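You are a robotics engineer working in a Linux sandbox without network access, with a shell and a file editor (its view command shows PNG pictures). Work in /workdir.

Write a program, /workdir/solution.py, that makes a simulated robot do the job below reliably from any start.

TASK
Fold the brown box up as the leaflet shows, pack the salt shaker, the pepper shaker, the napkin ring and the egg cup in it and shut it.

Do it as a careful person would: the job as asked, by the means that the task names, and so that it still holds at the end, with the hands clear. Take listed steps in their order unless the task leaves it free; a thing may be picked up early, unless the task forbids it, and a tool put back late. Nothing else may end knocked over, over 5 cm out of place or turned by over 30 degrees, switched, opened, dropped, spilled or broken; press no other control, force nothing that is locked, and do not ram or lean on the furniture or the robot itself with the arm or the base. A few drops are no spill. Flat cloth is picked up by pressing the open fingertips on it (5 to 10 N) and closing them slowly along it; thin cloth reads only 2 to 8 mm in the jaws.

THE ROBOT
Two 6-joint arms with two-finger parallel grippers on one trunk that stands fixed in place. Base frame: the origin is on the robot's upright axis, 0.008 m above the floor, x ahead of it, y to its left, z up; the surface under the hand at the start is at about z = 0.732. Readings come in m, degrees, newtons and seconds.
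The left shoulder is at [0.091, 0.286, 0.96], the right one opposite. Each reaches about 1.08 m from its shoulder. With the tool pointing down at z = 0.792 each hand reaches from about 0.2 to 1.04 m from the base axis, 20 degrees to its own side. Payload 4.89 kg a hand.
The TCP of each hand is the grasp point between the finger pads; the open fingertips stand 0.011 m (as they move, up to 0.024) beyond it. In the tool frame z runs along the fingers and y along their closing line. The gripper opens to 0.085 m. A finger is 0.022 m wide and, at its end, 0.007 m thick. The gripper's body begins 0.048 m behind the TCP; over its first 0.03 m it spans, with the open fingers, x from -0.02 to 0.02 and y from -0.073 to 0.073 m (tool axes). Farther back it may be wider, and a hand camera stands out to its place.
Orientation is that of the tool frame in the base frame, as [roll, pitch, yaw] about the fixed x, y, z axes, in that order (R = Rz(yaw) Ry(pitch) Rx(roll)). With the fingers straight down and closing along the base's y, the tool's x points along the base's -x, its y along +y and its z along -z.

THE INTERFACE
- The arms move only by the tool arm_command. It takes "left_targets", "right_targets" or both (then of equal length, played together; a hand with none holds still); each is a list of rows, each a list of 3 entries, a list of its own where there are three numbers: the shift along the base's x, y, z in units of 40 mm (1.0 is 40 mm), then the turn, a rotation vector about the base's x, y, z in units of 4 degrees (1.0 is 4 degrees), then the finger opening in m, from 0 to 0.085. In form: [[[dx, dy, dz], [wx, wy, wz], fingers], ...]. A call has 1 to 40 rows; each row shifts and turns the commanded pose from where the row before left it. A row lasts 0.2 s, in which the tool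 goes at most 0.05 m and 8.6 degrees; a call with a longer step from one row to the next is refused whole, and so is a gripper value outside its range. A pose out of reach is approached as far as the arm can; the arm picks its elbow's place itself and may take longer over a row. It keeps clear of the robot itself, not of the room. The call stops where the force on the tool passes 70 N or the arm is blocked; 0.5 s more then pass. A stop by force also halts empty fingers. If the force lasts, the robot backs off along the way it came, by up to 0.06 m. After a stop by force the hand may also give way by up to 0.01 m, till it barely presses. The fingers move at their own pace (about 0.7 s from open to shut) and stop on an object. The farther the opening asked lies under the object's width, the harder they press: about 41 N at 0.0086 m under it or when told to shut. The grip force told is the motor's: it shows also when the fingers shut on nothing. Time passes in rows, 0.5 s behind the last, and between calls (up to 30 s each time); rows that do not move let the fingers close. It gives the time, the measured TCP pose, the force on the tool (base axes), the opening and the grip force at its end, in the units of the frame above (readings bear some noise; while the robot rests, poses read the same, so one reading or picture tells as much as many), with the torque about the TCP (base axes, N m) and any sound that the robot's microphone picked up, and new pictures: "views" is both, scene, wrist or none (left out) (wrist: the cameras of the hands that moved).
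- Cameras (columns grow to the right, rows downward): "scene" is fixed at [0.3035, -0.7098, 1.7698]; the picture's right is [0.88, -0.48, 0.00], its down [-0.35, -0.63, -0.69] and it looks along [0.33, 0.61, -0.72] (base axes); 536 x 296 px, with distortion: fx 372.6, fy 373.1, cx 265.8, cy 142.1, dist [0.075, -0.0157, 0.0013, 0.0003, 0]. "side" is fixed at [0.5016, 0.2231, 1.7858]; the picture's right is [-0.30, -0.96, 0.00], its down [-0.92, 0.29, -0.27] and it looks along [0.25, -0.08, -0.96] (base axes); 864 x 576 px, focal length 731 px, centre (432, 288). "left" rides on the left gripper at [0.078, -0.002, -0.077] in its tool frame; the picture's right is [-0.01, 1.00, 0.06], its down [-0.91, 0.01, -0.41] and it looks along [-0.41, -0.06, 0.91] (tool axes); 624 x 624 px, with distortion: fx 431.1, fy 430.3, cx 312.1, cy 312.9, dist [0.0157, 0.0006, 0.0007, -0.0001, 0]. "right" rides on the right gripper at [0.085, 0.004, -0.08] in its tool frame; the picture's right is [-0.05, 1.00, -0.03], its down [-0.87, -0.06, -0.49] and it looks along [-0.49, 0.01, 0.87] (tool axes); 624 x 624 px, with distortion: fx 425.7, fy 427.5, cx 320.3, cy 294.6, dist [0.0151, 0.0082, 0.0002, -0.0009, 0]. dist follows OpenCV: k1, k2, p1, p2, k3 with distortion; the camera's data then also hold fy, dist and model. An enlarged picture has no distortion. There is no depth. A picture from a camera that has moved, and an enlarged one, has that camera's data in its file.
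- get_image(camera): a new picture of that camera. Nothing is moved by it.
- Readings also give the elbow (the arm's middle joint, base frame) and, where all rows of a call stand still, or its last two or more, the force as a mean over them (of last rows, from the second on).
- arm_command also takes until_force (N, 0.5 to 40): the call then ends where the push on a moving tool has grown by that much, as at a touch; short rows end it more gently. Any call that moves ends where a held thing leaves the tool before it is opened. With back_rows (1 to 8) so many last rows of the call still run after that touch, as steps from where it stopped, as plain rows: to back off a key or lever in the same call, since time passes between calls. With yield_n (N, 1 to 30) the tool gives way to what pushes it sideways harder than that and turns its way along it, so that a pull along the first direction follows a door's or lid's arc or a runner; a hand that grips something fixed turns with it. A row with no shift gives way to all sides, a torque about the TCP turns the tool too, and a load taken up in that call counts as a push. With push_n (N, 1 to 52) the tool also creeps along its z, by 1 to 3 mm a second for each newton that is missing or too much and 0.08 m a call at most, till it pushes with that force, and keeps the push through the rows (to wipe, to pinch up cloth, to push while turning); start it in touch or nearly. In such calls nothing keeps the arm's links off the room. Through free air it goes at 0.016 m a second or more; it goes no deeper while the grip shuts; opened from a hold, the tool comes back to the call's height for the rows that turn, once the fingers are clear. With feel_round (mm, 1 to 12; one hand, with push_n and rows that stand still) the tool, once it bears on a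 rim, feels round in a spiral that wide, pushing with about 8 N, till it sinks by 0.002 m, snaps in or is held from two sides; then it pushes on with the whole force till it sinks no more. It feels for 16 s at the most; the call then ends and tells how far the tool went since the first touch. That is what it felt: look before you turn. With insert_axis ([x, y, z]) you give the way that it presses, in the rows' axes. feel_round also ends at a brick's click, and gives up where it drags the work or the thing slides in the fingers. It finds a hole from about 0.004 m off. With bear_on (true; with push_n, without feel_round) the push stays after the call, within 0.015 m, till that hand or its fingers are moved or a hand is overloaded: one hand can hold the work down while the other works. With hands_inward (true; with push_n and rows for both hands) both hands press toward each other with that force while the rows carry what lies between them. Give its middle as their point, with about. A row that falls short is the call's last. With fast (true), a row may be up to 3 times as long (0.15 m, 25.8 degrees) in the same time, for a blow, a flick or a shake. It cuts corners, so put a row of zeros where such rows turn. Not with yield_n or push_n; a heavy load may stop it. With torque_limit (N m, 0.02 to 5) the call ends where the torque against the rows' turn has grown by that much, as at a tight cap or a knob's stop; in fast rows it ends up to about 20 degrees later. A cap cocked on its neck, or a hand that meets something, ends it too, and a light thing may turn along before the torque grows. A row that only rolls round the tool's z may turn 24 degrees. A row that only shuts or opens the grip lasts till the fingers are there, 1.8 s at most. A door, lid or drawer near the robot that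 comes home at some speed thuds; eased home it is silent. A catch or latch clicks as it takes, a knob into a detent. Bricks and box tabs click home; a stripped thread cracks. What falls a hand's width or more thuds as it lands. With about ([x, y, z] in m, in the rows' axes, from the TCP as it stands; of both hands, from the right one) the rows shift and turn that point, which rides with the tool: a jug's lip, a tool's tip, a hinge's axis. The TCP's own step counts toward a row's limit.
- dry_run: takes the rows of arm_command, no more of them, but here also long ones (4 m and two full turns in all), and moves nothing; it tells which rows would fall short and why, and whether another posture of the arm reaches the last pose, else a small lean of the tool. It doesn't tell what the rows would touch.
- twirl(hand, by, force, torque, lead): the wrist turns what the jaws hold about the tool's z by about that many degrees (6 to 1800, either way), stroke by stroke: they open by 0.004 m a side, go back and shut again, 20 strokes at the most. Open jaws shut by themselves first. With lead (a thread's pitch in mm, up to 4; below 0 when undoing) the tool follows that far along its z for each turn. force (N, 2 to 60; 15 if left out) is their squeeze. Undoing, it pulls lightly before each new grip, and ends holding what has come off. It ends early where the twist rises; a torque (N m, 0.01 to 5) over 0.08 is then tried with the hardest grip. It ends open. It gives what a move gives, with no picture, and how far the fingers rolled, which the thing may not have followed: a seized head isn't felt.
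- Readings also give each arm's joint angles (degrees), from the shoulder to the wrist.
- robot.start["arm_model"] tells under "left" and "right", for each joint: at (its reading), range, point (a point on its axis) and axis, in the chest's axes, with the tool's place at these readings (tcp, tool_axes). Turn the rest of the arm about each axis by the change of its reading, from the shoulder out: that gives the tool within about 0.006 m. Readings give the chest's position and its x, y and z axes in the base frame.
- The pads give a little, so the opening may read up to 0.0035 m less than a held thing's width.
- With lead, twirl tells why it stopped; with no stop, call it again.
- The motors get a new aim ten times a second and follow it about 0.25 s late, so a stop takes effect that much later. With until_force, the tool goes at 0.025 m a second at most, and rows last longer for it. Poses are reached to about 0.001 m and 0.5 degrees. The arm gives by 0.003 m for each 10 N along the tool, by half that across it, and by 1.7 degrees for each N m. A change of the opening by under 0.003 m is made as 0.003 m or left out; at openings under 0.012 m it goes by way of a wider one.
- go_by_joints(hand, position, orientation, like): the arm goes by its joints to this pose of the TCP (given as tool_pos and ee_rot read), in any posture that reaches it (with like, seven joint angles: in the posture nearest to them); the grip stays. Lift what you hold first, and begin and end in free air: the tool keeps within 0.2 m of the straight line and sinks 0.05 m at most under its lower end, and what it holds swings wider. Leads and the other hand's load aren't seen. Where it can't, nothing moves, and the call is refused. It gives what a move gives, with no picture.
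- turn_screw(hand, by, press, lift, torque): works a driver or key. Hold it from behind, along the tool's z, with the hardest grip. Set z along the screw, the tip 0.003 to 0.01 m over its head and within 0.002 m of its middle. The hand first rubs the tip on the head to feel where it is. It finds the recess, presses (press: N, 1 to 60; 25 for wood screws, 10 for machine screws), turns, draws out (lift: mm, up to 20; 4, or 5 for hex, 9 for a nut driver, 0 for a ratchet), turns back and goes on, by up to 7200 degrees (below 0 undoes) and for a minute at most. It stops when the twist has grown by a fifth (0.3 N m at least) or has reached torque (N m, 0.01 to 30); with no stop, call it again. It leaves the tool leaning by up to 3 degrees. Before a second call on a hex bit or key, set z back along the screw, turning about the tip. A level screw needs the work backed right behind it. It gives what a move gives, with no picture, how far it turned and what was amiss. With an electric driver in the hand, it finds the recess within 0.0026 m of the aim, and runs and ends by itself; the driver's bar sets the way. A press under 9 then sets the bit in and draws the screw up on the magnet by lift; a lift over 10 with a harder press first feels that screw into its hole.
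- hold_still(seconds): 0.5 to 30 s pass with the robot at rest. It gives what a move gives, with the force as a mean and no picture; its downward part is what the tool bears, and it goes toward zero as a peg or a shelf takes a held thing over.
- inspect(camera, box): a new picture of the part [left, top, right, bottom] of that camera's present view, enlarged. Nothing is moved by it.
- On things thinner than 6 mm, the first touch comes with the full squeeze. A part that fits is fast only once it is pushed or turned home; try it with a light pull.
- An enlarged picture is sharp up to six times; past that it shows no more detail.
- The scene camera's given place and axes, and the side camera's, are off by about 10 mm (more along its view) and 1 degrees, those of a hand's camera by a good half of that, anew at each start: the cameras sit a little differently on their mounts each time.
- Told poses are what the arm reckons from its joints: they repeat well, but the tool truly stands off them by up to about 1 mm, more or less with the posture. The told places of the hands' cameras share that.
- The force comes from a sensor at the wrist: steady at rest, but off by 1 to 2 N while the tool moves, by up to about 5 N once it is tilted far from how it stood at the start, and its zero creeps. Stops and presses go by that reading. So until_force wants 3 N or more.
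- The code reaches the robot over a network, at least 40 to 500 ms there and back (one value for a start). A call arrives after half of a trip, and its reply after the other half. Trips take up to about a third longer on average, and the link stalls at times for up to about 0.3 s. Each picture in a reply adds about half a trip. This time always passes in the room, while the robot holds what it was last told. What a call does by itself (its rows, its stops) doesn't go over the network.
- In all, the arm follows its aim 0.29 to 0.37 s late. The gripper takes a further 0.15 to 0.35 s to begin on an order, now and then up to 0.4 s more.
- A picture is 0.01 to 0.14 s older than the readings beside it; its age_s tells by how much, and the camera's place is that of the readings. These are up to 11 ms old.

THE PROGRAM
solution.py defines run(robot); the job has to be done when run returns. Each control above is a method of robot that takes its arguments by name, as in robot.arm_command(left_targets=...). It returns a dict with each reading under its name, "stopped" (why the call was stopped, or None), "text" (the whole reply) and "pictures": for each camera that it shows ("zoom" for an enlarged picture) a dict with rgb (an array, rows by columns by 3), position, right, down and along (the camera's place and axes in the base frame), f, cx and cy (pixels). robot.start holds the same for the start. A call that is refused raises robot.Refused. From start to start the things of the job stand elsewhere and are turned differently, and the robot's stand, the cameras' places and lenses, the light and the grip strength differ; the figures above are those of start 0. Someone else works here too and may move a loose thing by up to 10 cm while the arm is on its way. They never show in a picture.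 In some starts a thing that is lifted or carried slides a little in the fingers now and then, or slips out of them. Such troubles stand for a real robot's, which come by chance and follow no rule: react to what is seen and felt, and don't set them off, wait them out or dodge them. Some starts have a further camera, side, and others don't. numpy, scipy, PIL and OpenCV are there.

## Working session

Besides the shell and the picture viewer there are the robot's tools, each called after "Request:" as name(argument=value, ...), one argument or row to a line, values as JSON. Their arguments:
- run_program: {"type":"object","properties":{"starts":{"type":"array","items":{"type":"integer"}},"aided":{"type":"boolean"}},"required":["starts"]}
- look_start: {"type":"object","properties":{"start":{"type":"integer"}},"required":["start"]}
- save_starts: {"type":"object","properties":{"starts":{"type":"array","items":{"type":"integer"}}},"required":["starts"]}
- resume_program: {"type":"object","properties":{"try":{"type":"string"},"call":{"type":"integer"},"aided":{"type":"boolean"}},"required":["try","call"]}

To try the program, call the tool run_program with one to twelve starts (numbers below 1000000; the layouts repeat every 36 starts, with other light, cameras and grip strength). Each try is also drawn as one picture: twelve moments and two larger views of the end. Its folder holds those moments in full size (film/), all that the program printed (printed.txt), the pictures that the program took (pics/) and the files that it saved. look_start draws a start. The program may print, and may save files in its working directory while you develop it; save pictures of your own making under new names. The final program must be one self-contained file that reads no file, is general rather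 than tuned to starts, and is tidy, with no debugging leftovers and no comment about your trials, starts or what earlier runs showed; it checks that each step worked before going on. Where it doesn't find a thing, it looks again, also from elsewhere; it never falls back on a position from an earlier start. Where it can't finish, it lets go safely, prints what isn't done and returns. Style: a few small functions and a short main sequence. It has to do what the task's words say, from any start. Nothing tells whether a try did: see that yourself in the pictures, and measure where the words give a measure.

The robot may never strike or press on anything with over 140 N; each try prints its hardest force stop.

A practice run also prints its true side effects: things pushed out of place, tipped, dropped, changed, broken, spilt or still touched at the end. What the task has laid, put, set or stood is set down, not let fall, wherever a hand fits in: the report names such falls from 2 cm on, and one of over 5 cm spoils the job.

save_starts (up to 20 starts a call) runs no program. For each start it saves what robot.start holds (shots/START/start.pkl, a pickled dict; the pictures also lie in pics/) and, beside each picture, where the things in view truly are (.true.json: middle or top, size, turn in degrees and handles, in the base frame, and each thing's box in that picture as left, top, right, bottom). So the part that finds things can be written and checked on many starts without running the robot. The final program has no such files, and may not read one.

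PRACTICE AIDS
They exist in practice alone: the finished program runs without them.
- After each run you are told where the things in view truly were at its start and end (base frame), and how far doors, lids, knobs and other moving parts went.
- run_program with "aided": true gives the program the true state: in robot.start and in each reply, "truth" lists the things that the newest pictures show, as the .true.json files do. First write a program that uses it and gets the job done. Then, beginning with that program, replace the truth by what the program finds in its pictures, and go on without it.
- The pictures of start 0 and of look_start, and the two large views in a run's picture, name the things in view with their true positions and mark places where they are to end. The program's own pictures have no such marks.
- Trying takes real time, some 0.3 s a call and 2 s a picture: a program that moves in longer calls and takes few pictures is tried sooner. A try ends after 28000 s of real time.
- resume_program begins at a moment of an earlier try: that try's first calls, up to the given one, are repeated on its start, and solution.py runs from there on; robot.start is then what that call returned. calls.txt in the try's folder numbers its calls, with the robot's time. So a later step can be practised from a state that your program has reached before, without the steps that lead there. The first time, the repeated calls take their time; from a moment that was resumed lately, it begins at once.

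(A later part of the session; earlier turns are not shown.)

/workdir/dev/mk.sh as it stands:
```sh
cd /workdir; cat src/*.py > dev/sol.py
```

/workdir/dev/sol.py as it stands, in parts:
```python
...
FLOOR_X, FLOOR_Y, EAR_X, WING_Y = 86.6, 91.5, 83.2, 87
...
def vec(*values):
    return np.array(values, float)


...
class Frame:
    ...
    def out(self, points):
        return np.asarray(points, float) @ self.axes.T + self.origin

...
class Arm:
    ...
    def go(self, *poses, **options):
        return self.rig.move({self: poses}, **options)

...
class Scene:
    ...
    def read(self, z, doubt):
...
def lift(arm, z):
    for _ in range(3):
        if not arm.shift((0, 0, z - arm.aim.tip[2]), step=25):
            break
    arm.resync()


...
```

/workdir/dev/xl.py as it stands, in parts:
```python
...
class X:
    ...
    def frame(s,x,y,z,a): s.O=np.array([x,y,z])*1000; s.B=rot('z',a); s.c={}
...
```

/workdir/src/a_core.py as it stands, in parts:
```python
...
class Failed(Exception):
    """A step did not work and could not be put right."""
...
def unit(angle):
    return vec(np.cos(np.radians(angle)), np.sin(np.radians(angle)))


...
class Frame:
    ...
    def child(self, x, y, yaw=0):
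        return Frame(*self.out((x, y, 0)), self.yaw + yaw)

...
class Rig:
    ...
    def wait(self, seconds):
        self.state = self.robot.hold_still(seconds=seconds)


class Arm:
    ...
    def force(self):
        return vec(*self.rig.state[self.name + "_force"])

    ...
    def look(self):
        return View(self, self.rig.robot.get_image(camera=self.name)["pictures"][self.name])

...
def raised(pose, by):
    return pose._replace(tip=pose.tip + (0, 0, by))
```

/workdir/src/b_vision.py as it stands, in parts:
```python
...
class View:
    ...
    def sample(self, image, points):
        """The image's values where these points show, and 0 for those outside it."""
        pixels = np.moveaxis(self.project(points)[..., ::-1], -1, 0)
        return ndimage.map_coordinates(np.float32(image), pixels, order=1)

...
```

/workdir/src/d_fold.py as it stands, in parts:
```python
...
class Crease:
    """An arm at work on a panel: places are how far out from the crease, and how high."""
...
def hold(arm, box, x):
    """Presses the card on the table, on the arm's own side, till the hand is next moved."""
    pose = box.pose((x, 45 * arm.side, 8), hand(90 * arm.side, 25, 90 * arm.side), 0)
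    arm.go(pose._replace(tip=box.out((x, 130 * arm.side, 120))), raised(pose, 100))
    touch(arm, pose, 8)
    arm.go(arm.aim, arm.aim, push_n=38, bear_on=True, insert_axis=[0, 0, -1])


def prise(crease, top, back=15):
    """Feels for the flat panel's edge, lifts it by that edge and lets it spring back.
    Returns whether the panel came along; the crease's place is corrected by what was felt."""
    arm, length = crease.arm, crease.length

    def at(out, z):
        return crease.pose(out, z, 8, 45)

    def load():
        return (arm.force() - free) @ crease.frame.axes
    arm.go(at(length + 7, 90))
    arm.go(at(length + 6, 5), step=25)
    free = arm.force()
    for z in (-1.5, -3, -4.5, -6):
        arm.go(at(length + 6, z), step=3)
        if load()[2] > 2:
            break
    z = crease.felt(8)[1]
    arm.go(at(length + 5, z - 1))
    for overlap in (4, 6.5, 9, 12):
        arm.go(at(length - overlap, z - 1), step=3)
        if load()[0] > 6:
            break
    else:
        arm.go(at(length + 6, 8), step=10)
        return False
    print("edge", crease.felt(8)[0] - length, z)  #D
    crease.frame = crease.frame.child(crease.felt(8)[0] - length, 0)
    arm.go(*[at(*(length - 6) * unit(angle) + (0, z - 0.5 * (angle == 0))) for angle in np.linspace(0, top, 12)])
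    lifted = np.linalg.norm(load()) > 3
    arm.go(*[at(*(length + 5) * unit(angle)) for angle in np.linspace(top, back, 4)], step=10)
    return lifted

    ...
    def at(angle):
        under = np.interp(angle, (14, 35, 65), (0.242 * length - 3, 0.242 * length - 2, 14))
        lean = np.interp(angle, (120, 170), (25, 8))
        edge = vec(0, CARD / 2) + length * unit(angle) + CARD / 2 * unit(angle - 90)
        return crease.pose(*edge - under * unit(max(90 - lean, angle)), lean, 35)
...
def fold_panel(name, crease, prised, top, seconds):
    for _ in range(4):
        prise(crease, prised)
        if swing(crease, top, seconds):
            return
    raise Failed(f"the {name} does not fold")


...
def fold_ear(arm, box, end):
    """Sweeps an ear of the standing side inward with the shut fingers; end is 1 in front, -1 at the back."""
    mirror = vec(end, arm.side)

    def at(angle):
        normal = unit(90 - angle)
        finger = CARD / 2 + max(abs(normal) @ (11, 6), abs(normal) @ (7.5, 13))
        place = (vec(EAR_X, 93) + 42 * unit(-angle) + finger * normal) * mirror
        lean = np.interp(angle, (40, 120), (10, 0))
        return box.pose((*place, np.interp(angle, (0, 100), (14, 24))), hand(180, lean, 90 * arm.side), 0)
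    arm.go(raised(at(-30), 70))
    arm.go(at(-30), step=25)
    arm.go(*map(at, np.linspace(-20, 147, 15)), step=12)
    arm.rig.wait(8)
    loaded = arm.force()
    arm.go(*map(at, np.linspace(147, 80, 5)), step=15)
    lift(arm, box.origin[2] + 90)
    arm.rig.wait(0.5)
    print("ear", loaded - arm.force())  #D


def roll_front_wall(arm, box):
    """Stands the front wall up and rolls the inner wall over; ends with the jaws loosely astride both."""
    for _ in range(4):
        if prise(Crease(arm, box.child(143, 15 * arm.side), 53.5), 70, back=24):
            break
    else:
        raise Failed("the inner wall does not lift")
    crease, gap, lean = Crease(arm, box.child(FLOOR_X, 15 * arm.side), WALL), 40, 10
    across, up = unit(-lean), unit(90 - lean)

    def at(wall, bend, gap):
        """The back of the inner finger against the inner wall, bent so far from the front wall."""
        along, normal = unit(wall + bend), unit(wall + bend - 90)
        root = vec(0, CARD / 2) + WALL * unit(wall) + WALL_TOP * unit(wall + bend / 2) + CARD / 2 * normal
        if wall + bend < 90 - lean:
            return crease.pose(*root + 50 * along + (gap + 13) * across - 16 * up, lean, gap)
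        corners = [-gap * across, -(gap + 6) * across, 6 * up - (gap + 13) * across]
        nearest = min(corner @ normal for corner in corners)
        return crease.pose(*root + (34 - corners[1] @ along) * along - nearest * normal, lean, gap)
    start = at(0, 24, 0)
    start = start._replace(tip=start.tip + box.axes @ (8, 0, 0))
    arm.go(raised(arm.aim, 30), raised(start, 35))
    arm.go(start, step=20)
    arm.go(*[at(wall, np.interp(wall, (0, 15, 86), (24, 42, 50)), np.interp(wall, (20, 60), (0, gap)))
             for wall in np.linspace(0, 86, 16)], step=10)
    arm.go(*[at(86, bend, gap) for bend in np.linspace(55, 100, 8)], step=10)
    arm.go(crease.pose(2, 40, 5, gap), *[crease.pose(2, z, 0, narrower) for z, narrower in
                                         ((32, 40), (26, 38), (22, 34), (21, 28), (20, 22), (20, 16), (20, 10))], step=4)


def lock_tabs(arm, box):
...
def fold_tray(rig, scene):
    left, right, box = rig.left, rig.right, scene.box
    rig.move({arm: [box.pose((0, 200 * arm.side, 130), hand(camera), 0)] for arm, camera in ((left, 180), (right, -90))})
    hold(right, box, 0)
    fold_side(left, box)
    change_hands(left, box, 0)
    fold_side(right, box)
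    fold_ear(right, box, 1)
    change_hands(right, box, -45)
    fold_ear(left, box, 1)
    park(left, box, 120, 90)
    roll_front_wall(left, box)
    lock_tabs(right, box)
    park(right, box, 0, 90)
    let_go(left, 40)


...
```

```bash
cd /workdir && grep -h -E "^[0-9]+ (edge|table)" runs/02[01]_start4/printed.txt; python - <<'EOF'
p='src/d_fold.py'; s=open(p).read()
s=s.replace('insert_axis=[0, 0, -1]','insert_axis=[-0.24, 0, -0.97]')
s=s.replace('''    arm.go(at(length + 7, 90))
    arm.go(at(length + 6, 5), step=25)
''','''    arm.go(at(length + 13, 90))
    arm.go(at(length + 13, 5), step=25)
''').replace('''at(length + 6, z), step=3)''','''at(length + 13, z), step=3)''').replace('''    arm.go(at(length + 5, z - 1))
    for overlap in (4, 6.5, 9, 12):''','''    arm.go(at(length + 12, z - 1))
    for overlap in np.arange(-3, 18, 2.5):''').replace('at(length + 6, 8)','at(length + 13, 8)')
s=s.replace('''    for _ in range(4):
        if prise(Crease(arm, box.child(143, 15 * arm.side), 53.5), 70, back=24):
            break
    else:
        raise Failed("the inner wall does not lift")
''','''    inner = Crease(arm, box.child(143, 15 * arm.side), 53.5)
    if not any(prise(inner, 70, back=24) for _ in range(4)):
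        raise Failed("the inner wall does not lift")
    box = inner.frame.child(-142.4, -15 * arm.side)
''').replace('''(20, 16), (20, 10))], step=4)
''','''(20, 16), (20, 10))], step=4)
    return box
''').replace('''    roll_front_wall(left, box)
''','''    box = roll_front_wall(left, box)
''')
s=s.replace('''    arm.go(raised(at(-30), 70))
    arm.go(at(-30), step=25)
    arm.go(*map(at, np.linspace(-20, 147, 15)), step=12)
    arm.rig.wait(8)
    loaded = arm.force()
    arm.go(*map(at, np.linspace(147, 80, 5)), step=15)
    lift(arm, box.origin[2] + 90)
    arm.rig.wait(0.5)
    print("ear", loaded - arm.force())  #D
''','''    unfolded = box.out([(*(vec(EAR_X, 95) + 45 * unit(angle)) * mirror, 40) for angle in range(0, 30, 2)])
    for _ in range(3):
        arm.go(raised(at(-40), 70))
        arm.go(at(-40), step=25)
        arm.go(*map(at, np.linspace(-30, 147, 16)), step=12)
        arm.rig.wait(8)
        arm.go(*map(at, np.linspace(147, 80, 5)), step=15)
        lift(arm, box.origin[2] + 90)
        view = arm.look()
        print("ear", view.sample(view.masks["card"], unfolded).mean(), view.sample(view.masks["table"], unfolded).mean())  #D
        if view.sample(view.masks["card"], unfolded).mean() < 0.3:
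            return
    raise Failed("an ear does not fold in")
''')
open(p,'w').write(s)
EOF
cat > dev/lg.sh <<'EOF'
# usage: lg.sh folder from to
awk -v a=$2 -v b=${3:-9999} '$2~/^[0-9]+s$/{n=$1} n>=a&&n<=b' /workdir/runs/$1/log.txt | awk '!(/look_down [lr]|\.look *$|park|__init__|lift|touch [lr]|wait/ && !/=|reach|stopped|heard/)' | sed -E 's/^([0-9]+) [0-9]+s [a-z_<>]+\./\1 /; s/-0([, ])/0\1/g' | cut -c1-190
EOF
sh dev/mk.sh
```

```text
190 table 60.7 1.2 l [181.2  15.1   4.2] F[-0.9 -0.3  4.2]  box 2,0,2 90 
192 edge 55.0 1.3 l [174.8  15.7   4.3] F[ 9.5 -0.5 -0.7]  box 1,0,2 90 
```

```bash
cd /workdir && sed -i 's/child(-142.4,/child(-143,/' src/d_fold.py && sh dev/mk.sh
```

```text
(no output)
```

Request:
run_program(
  starts=[6,21,9],
  aided=true,
)

```text
start 6: the program ran to its end; ended at 888 s after 399 calls; force stops 0; side effects: none; picture: runs/034_start6/film.png
truly, at the start (base frame, m): brown box middle [0.791, -0.065, 0.749], turned 171.0 degrees; salt shaker middle [0.906, 0.216, 0.768], turned -48.0 degrees; brown box inside top [0.791, -0.067, 0.751], turned 171.0 degrees; pepper shaker middle [0.695, 0.27, 0.768], turned -36.0 degrees; napkin ring middle [0.847, 0.303, 0.762], turned 51.0 degrees; egg cup middle [0.693, 0.192, 0.768], turned -101.0 degrees; brown box right side middle [0.675, -0.047, 0.749], turned to 0.0 degrees (shut 90.0, open 0.0); brown box right back ear middle [0.657, -0.158, 0.749], turned to 0.0 degrees (shut 90.0, open 0.0); brown box right front ear middle [0.692, 0.064, 0.749], turned to -0.0 degrees (shut 90.0, open 0.0); brown box right lid wing middle [0.65, -0.271, 0.749], turned to 0.0 degrees (shut 90.0, open 0.0); brown box back wall middle [0.774, -0.177, 0.749], turned to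 -0.0 degrees (shut 90.0, open 0.0); brown box front wall middle [0.809, 0.047, 0.749], turned to -0.0 degrees (shut 90.0, open 0.0); brown box lid middle [0.757, -0.284, 0.749], turned to 0.0 degrees (shut 90.0, open 0.0); brown box wall top middle [0.814, 0.076, 0.749], turned to -0.0 degrees (shut 90.0, open 0.0); brown box inner wall middle [0.818, 0.105, 0.749], turned to -0.0 degrees (shut 90.0, open 0.0)
truly, at the end (base frame, m): brown box middle [0.559, -0.029, 0.749], turned 88.0 degrees; salt shaker middle [0.579, -0.061, 0.771], turned -97.0 degrees; pepper shaker middle [0.578, 0.006, 0.771], turned -48.0 degrees; napkin ring middle [0.518, -0.064, 0.765], turned 151.0 degrees; egg cup middle [0.513, 0.007, 0.771], turned -103.0 degrees; brown box left lid wing middle [0.553, -0.114, 0.781], turned to 95.3 degrees (shut 90.0, open 0.0); brown box right lid wing middle [0.557, 0.056, 0.781], turned to 96.0 degrees (shut 90.0, open 0.0); brown box left side middle [0.557, -0.121, 0.776], turned to 89.4 degrees (shut 90.0, open 0.0); brown box right side middle [0.561, 0.062, 0.776], turned to 90.0 degrees (shut 90.0, open 0.0); brown box right back ear middle [0.477, 0.035, 0.776], turned to 89.5 degrees (shut 90.0, open 0.0); brown box lid middle [0.552, -0.029, 0.801], turned to 92.9 degrees (shut 90.0, open 0.0); brown box left back ear middle [0.474, -0.089, 0.776], turned to 89.5 degrees (shut 90.0, open 0.0); brown box back wall middle [0.471, -0.027, 0.776], turned to 87.7 degrees (shut 90.0, open 0.0); brown box left front ear middle [0.641, -0.094, 0.776], turned to 89.6 degrees (shut 90.0, open 0.0); brown box wall top middle [0.642, -0.031, 0.802], turned to 88.4 degrees (shut 90.0, open 0.0); brown box right front ear middle [0.644, 0.031,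 0.776], turned to 89.6 degrees (shut 90.0, open 0.0)
truly, parts that move: brown box right side turns from 90 (shut) to 0 (open) degrees: 0 at the start, 0 to 150.2 on the way, 90 at the end; brown box right back ear turns from 90 (shut) to 0 (open) degrees: 0 at the start, -42.2 to 146.5 on the way, 89.5 at the end; brown box right front ear turns from 90 (shut) to 0 (open) degrees: -0 at the start, -42.2 to 144.7 on the way, 89.6 at the end; brown box right lid wing turns from 90 (shut) to 0 (open) degrees: 0 at the start, 0 to 161.8 on the way, 96 at the end; brown box back wall turns from 90 (shut) to 0 (open) degrees: -0 at the start, -1.7 to 90.5 on the way, 87.7 at the end; brown box front wall turns from 90 (shut) to 0 (open) degrees: -0 at the start, -0 to 90.4 on the way, 89.5 at the end; brown box lid turns from 90 (shut) to 0 (open) degrees: 0 at the start, -1.6 to 92.9 on the way, 92.9 at the end; brown box wall top turns from 90 (shut) to 0 (open) degrees: -0 at the start, -0 to 90 on the way, 88.4 at the end

start 21: the program ran to its end; ended at 389 s after 175 calls; force stops 0; side effects: order box front is still touched; order box inner is still touched; picture: runs/034_start21/film.png
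truly, at the start (base frame, m): brown box middle [0.599, 0.188, 0.734], turned -128.0 degrees; salt shaker middle [0.623, 0.464, 0.754], turned 22.0 degrees; brown box inside top [0.6, 0.187, 0.736], turned -128.0 degrees; pepper shaker middle [0.912, 0.434, 0.754], turned -87.0 degrees; napkin ring middle [0.761, 0.539, 0.747], turned 179.0 degrees; egg cup middle [0.769, 0.467, 0.752], turned 148.0 degrees; brown box right back ear middle [0.614, 0.026, 0.734], turned to 0.0 degrees (shut 90.0, open 0.0); brown box right side middle [0.526, 0.095, 0.734], turned to 0.0 degrees (shut 90.0, open 0.0); brown box right lid wing middle [0.709, -0.036, 0.734], turned to 0.0 degrees (shut 90.0, open 0.0); brown box back wall middle [0.688, 0.118, 0.734], turned to -0.0 degrees (shut 90.0, open 0.0); brown box right front ear middle [0.438, 0.165, 0.734], turned to -0.0 degrees (shut 90.0, open 0.0); brown box inner wall middle [0.464, 0.295, 0.734], turned to -0.0 degrees (shut 90.0, open 0.0); brown box lid middle [0.773, 0.051, 0.734], turned to 0.0 degrees (shut 90.0, open 0.0); brown box wall top middle [0.487, 0.277, 0.734], turned to -0.0 degrees (shut 90.0, open 0.0); brown box front wall middle [0.51, 0.258, 0.734], turned to -0.0 degrees (shut 90.0, open 0.0); brown box left front ear middle [0.584, 0.35, 0.734], turned to -0.0 degrees (shut 90.0, open 0.0)
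truly, at the end (base frame, m): brown box middle [0.566, 0.006, 0.734], turned 94.0 degrees; salt shaker middle [0.623, 0.464, 0.754], turned 22.0 degrees; brown box inside top [0.565, 0.006, 0.736], turned 94.0 degrees; pepper shaker middle [0.912, 0.434, 0.754], turned -87.0 degrees; napkin ring middle [0.761, 0.539, 0.747], turned 179.0 degrees; egg cup middle [0.769, 0.467, 0.752], turned 148.0 degrees; brown box wall top middle [0.65, 0.013, 0.789], turned to 68.4 degrees (shut 90.0, open 0.0); brown box inner wall middle [0.645, 0.012, 0.764], turned to 108.8 degrees (shut 90.0, open 0.0); brown box front wall middle [0.653, 0.013, 0.761], turned to 89.8 degrees (shut 90.0, open 0.0); brown box right front ear middle [0.645, 0.075, 0.762], turned to 89.6 degrees (shut 90.0, open 0.0); brown box left front ear middle [0.654, -0.05, 0.762], turned to 89.6 degrees (shut 90.0, open 0.0); brown box right side middle [0.56, 0.099, 0.761], turned to 88.3 degrees (shut 90.0, open 0.0); brown box left side middle [0.573, -0.086, 0.761], turned to 88.3 degrees (shut 90.0, open 0.0); brown box back wall middle [0.453, -0.002, 0.734], turned to 0.1 degrees (shut 90.0, open 0.0); brown box right back ear middle [0.449, 0.102, 0.76], turned to -24.2 degrees (shut 90.0, open 0.0); brown box left back ear middle [0.462, -0.101, 0.76], turned to -15.1 degrees (shut 90.0, open 0.0)
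truly, parts that move: brown box right back ear turns from 90 (shut) to 0 (open) degrees: 0 at the start, -47.1 to 0 on the way, -24.2 at the end; brown box right side turns from 90 (shut) to 0 (open) degrees: 0 at the start, 0 to 151.4 on the way, 88.3 at the end; brown box right lid wing turns from 90 (shut) to 0 (open) degrees: 0 at the start, 0 to 0 on the way, 0 at the end; brown box back wall turns from 90 (shut) to 0 (open) degrees: -0 at the start, -1 to 0.1 on the way, 0.1 at the end; brown box right front ear turns from 90 (shut) to 0 (open) degrees: -0 at the start, -47.1 to 144.4 on the way, 89.6 at the end; brown box inner wall turns from 90 (shut) to 0 (open) degrees: -0 at the start, -0 to 119.8 on the way, 108.8 at the end; brown box lid turns from 90 (shut) to 0 (open) degrees: 0 at the start, 0 to 0 on the way, -0 at the end; brown box wall top turns from 90 (shut) to 0 (open) degrees: -0 at the start, -0.1 to 70.2 on the way, 68.4 at the end
, scene)
    ~~~~^^^^^^^^^^^^
  File "/workdir/dev/sol.py", line 810, in fold_tray
    lock_tabs(right, box)
    ~~~~~~~~~^^^^^^^^^^^^
  File "/workdir/dev/sol.py", line 733, in lock_tabs
    raise Failed("the tabs did not click into their slots")
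sol.Failed: the tabs did not click into their slots

start 9: the program ran to its end; ended at 26 s after 18 calls; force stops 1, the hardest at 106 N; side effects: none; picture: runs/034_start9/film.png
truly, at the start (base frame, m): brown box middle [0.61, 0.053, 0.748], turned 149.0 degrees; salt shaker middle [0.474, 0.343, 0.767], turned -99.0 degrees; brown box inside top [0.609, 0.052, 0.75], turned 149.0 degrees; pepper shaker middle [0.706, 0.452, 0.767], turned 112.0 degrees; napkin ring middle [0.592, 0.304, 0.761], turned 31.0 degrees; egg cup middle [0.665, 0.333, 0.768], turned 60.0 degrees; brown box back wall middle [0.551, -0.044, 0.748], turned to -0.0 degrees (shut 90.0, open 0.0); brown box left back ear middle [0.653, -0.104, 0.748], turned to 0.0 degrees (shut 90.0, open 0.0); brown box right back ear middle [0.45, 0.017, 0.748], turned to 0.0 degrees (shut 90.0, open 0.0); brown box lid middle [0.496, -0.137, 0.748], turned to 0.0 degrees (shut 90.0, open 0.0); brown box left side middle [0.711, -0.008, 0.748], turned to 0.0 degrees (shut 90.0, open 0.0); brown box right side middle [0.508, 0.114, 0.748], turned to 0.0 degrees (shut 90.0, open 0.0); brown box left lid wing middle [0.586, -0.195, 0.748], turned to 0.0 degrees (shut 90.0, open 0.0); brown box right lid wing middle [0.402, -0.084, 0.748], turned to 0.0 degrees (shut 90.0, open 0.0); brown box front wall middle [0.668, 0.15, 0.748], turned to -0.0 degrees (shut 90.0, open 0.0); brown box lid flap middle [0.442, -0.225, 0.748], turned to 0.0 degrees (shut 90.0, open 0.0)
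truly, at the end (base frame, m): brown box middle [0.611, 0.053, 0.748], turned 149.0 degrees; salt shaker middle [0.474, 0.343, 0.767], turned -99.0 degrees; brown box inside top [0.61, 0.051, 0.75], turned 149.0 degrees; pepper shaker middle [0.706, 0.452, 0.767], turned 112.0 degrees; napkin ring middle [0.592, 0.304, 0.761], turned 31.0 degrees; egg cup middle [0.665, 0.333, 0.768], turned 60.0 degrees; brown box front wall middle [0.669, 0.15, 0.748], turned to 0.0 degrees (shut 90.0, open 0.0); brown box back wall middle [0.552, -0.044, 0.748], turned to 0.0 degrees (shut 90.0, open 0.0); brown box right side middle [0.509, 0.114, 0.748], turned to 0.0 degrees (shut 90.0, open 0.0); brown box left side middle [0.712, -0.008, 0.748], turned to 0.0 degrees (shut 90.0, open 0.0); brown box wall top middle [0.684, 0.175, 0.748], turned to -0.0 degrees (shut 90.0, open 0.0); brown box lid flap middle [0.443, -0.226, 0.748], turned to 0.0 degrees (shut 90.0, open 0.0); brown box right front ear middle [0.567, 0.21, 0.748], turned to 0.0 degrees (shut 90.0, open 0.0); brown box left front ear middle [0.77, 0.088, 0.748], turned to 0.0 degrees (shut 90.0, open 0.0); brown box right back ear middle [0.451, 0.017, 0.748], turned to 0.0 degrees (shut 90.0, open 0.0); brown box left back ear middle [0.654, -0.105, 0.748], turned to 0.0 degrees (shut 90.0, open 0.0)
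truly, parts that move: brown box back wall turns from 90 (shut) to 0 (open) degrees: -0 at the start, -0 to -0 on the way, 0 at the end; brown box left back ear turns from 90 (shut) to 0 (open) degrees: 0 at the start, 0 to 0 on the way, 0 at the end; brown box right back ear turns from 90 (shut) to 0 (open) degrees: 0 at the start, 0 to 0 on the way, 0 at the end; brown box lid turns from 90 (shut) to 0 (open) degrees: 0 at the start, 0 to 0 on the way, 0 at the end; brown box left side turns from 90 (shut) to 0 (open) degrees: 0 at the start, 0 to 0 on the way, 0 at the end; brown box right side turns from 90 (shut) to 0 (open) degrees: 0 at the start, 0 to 0 on the way, 0 at the end; brown box left lid wing turns from 90 (shut) to 0 (open) degrees: 0 at the start, 0 to 0 on the way, 0 at the end; brown box right lid wing turns from 90 (shut) to 0 (open) degrees: 0 at the start, 0 to 0 on the way, 0 at the end
^^^^^^
  File "/workdir/dev/sol.py", line 544, in lay_out
    scene.read(feel_height(rig, scene, 38), 0.01)
    ~~~~~~~~~~^^^^^^^^^^^^^^^^^^^^^^^^^^^^^^^^^^^
  File "/workdir/dev/sol.py", line 390, in read
    raise Failed("the flat box is not to be seen")
sol.Failed: the flat box is not to be seen
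```

```bash
cd /workdir && ls && ls runs | tail -8 && wc -l src/*.py && cat dev/mk.sh dev/lg.sh solution.py
```

```text
dev
pics
runs
shots
solution.py
src
start0
032_start11
032_start21
032_start30
032_start6
033_start6
034_start21
034_start6
034_start9
  176 src/a_core.py
  192 src/b_vision.py
  193 src/c_place.py
  275 src/d_fold.py
  206 src/e_pack.py
    5 src/f_main.py
 1047 total
cd /workdir; cat src/*.py > dev/sol.py
# usage: lg.sh folder from to
awk -v a=$2 -v b=${3:-9999} '$2~/^[0-9]+s$/{n=$1} n>=a&&n<=b' /workdir/runs/$1/log.txt | awk '!(/look_down [lr]|\.look *$|park|__init__|lift|touch [lr]|wait/ && !/=|reach|stopped|heard/)' | sed -E 's/^([0-9]+) [0-9]+s [a-z_<>]+\./\1 /; s/-0([, ])/0\1/g' | cut -c1-190
import sys; sys.path.insert(0,'/workdir/dev')
import sol
from proxy import wrap
run=wrap(sol.run)
```

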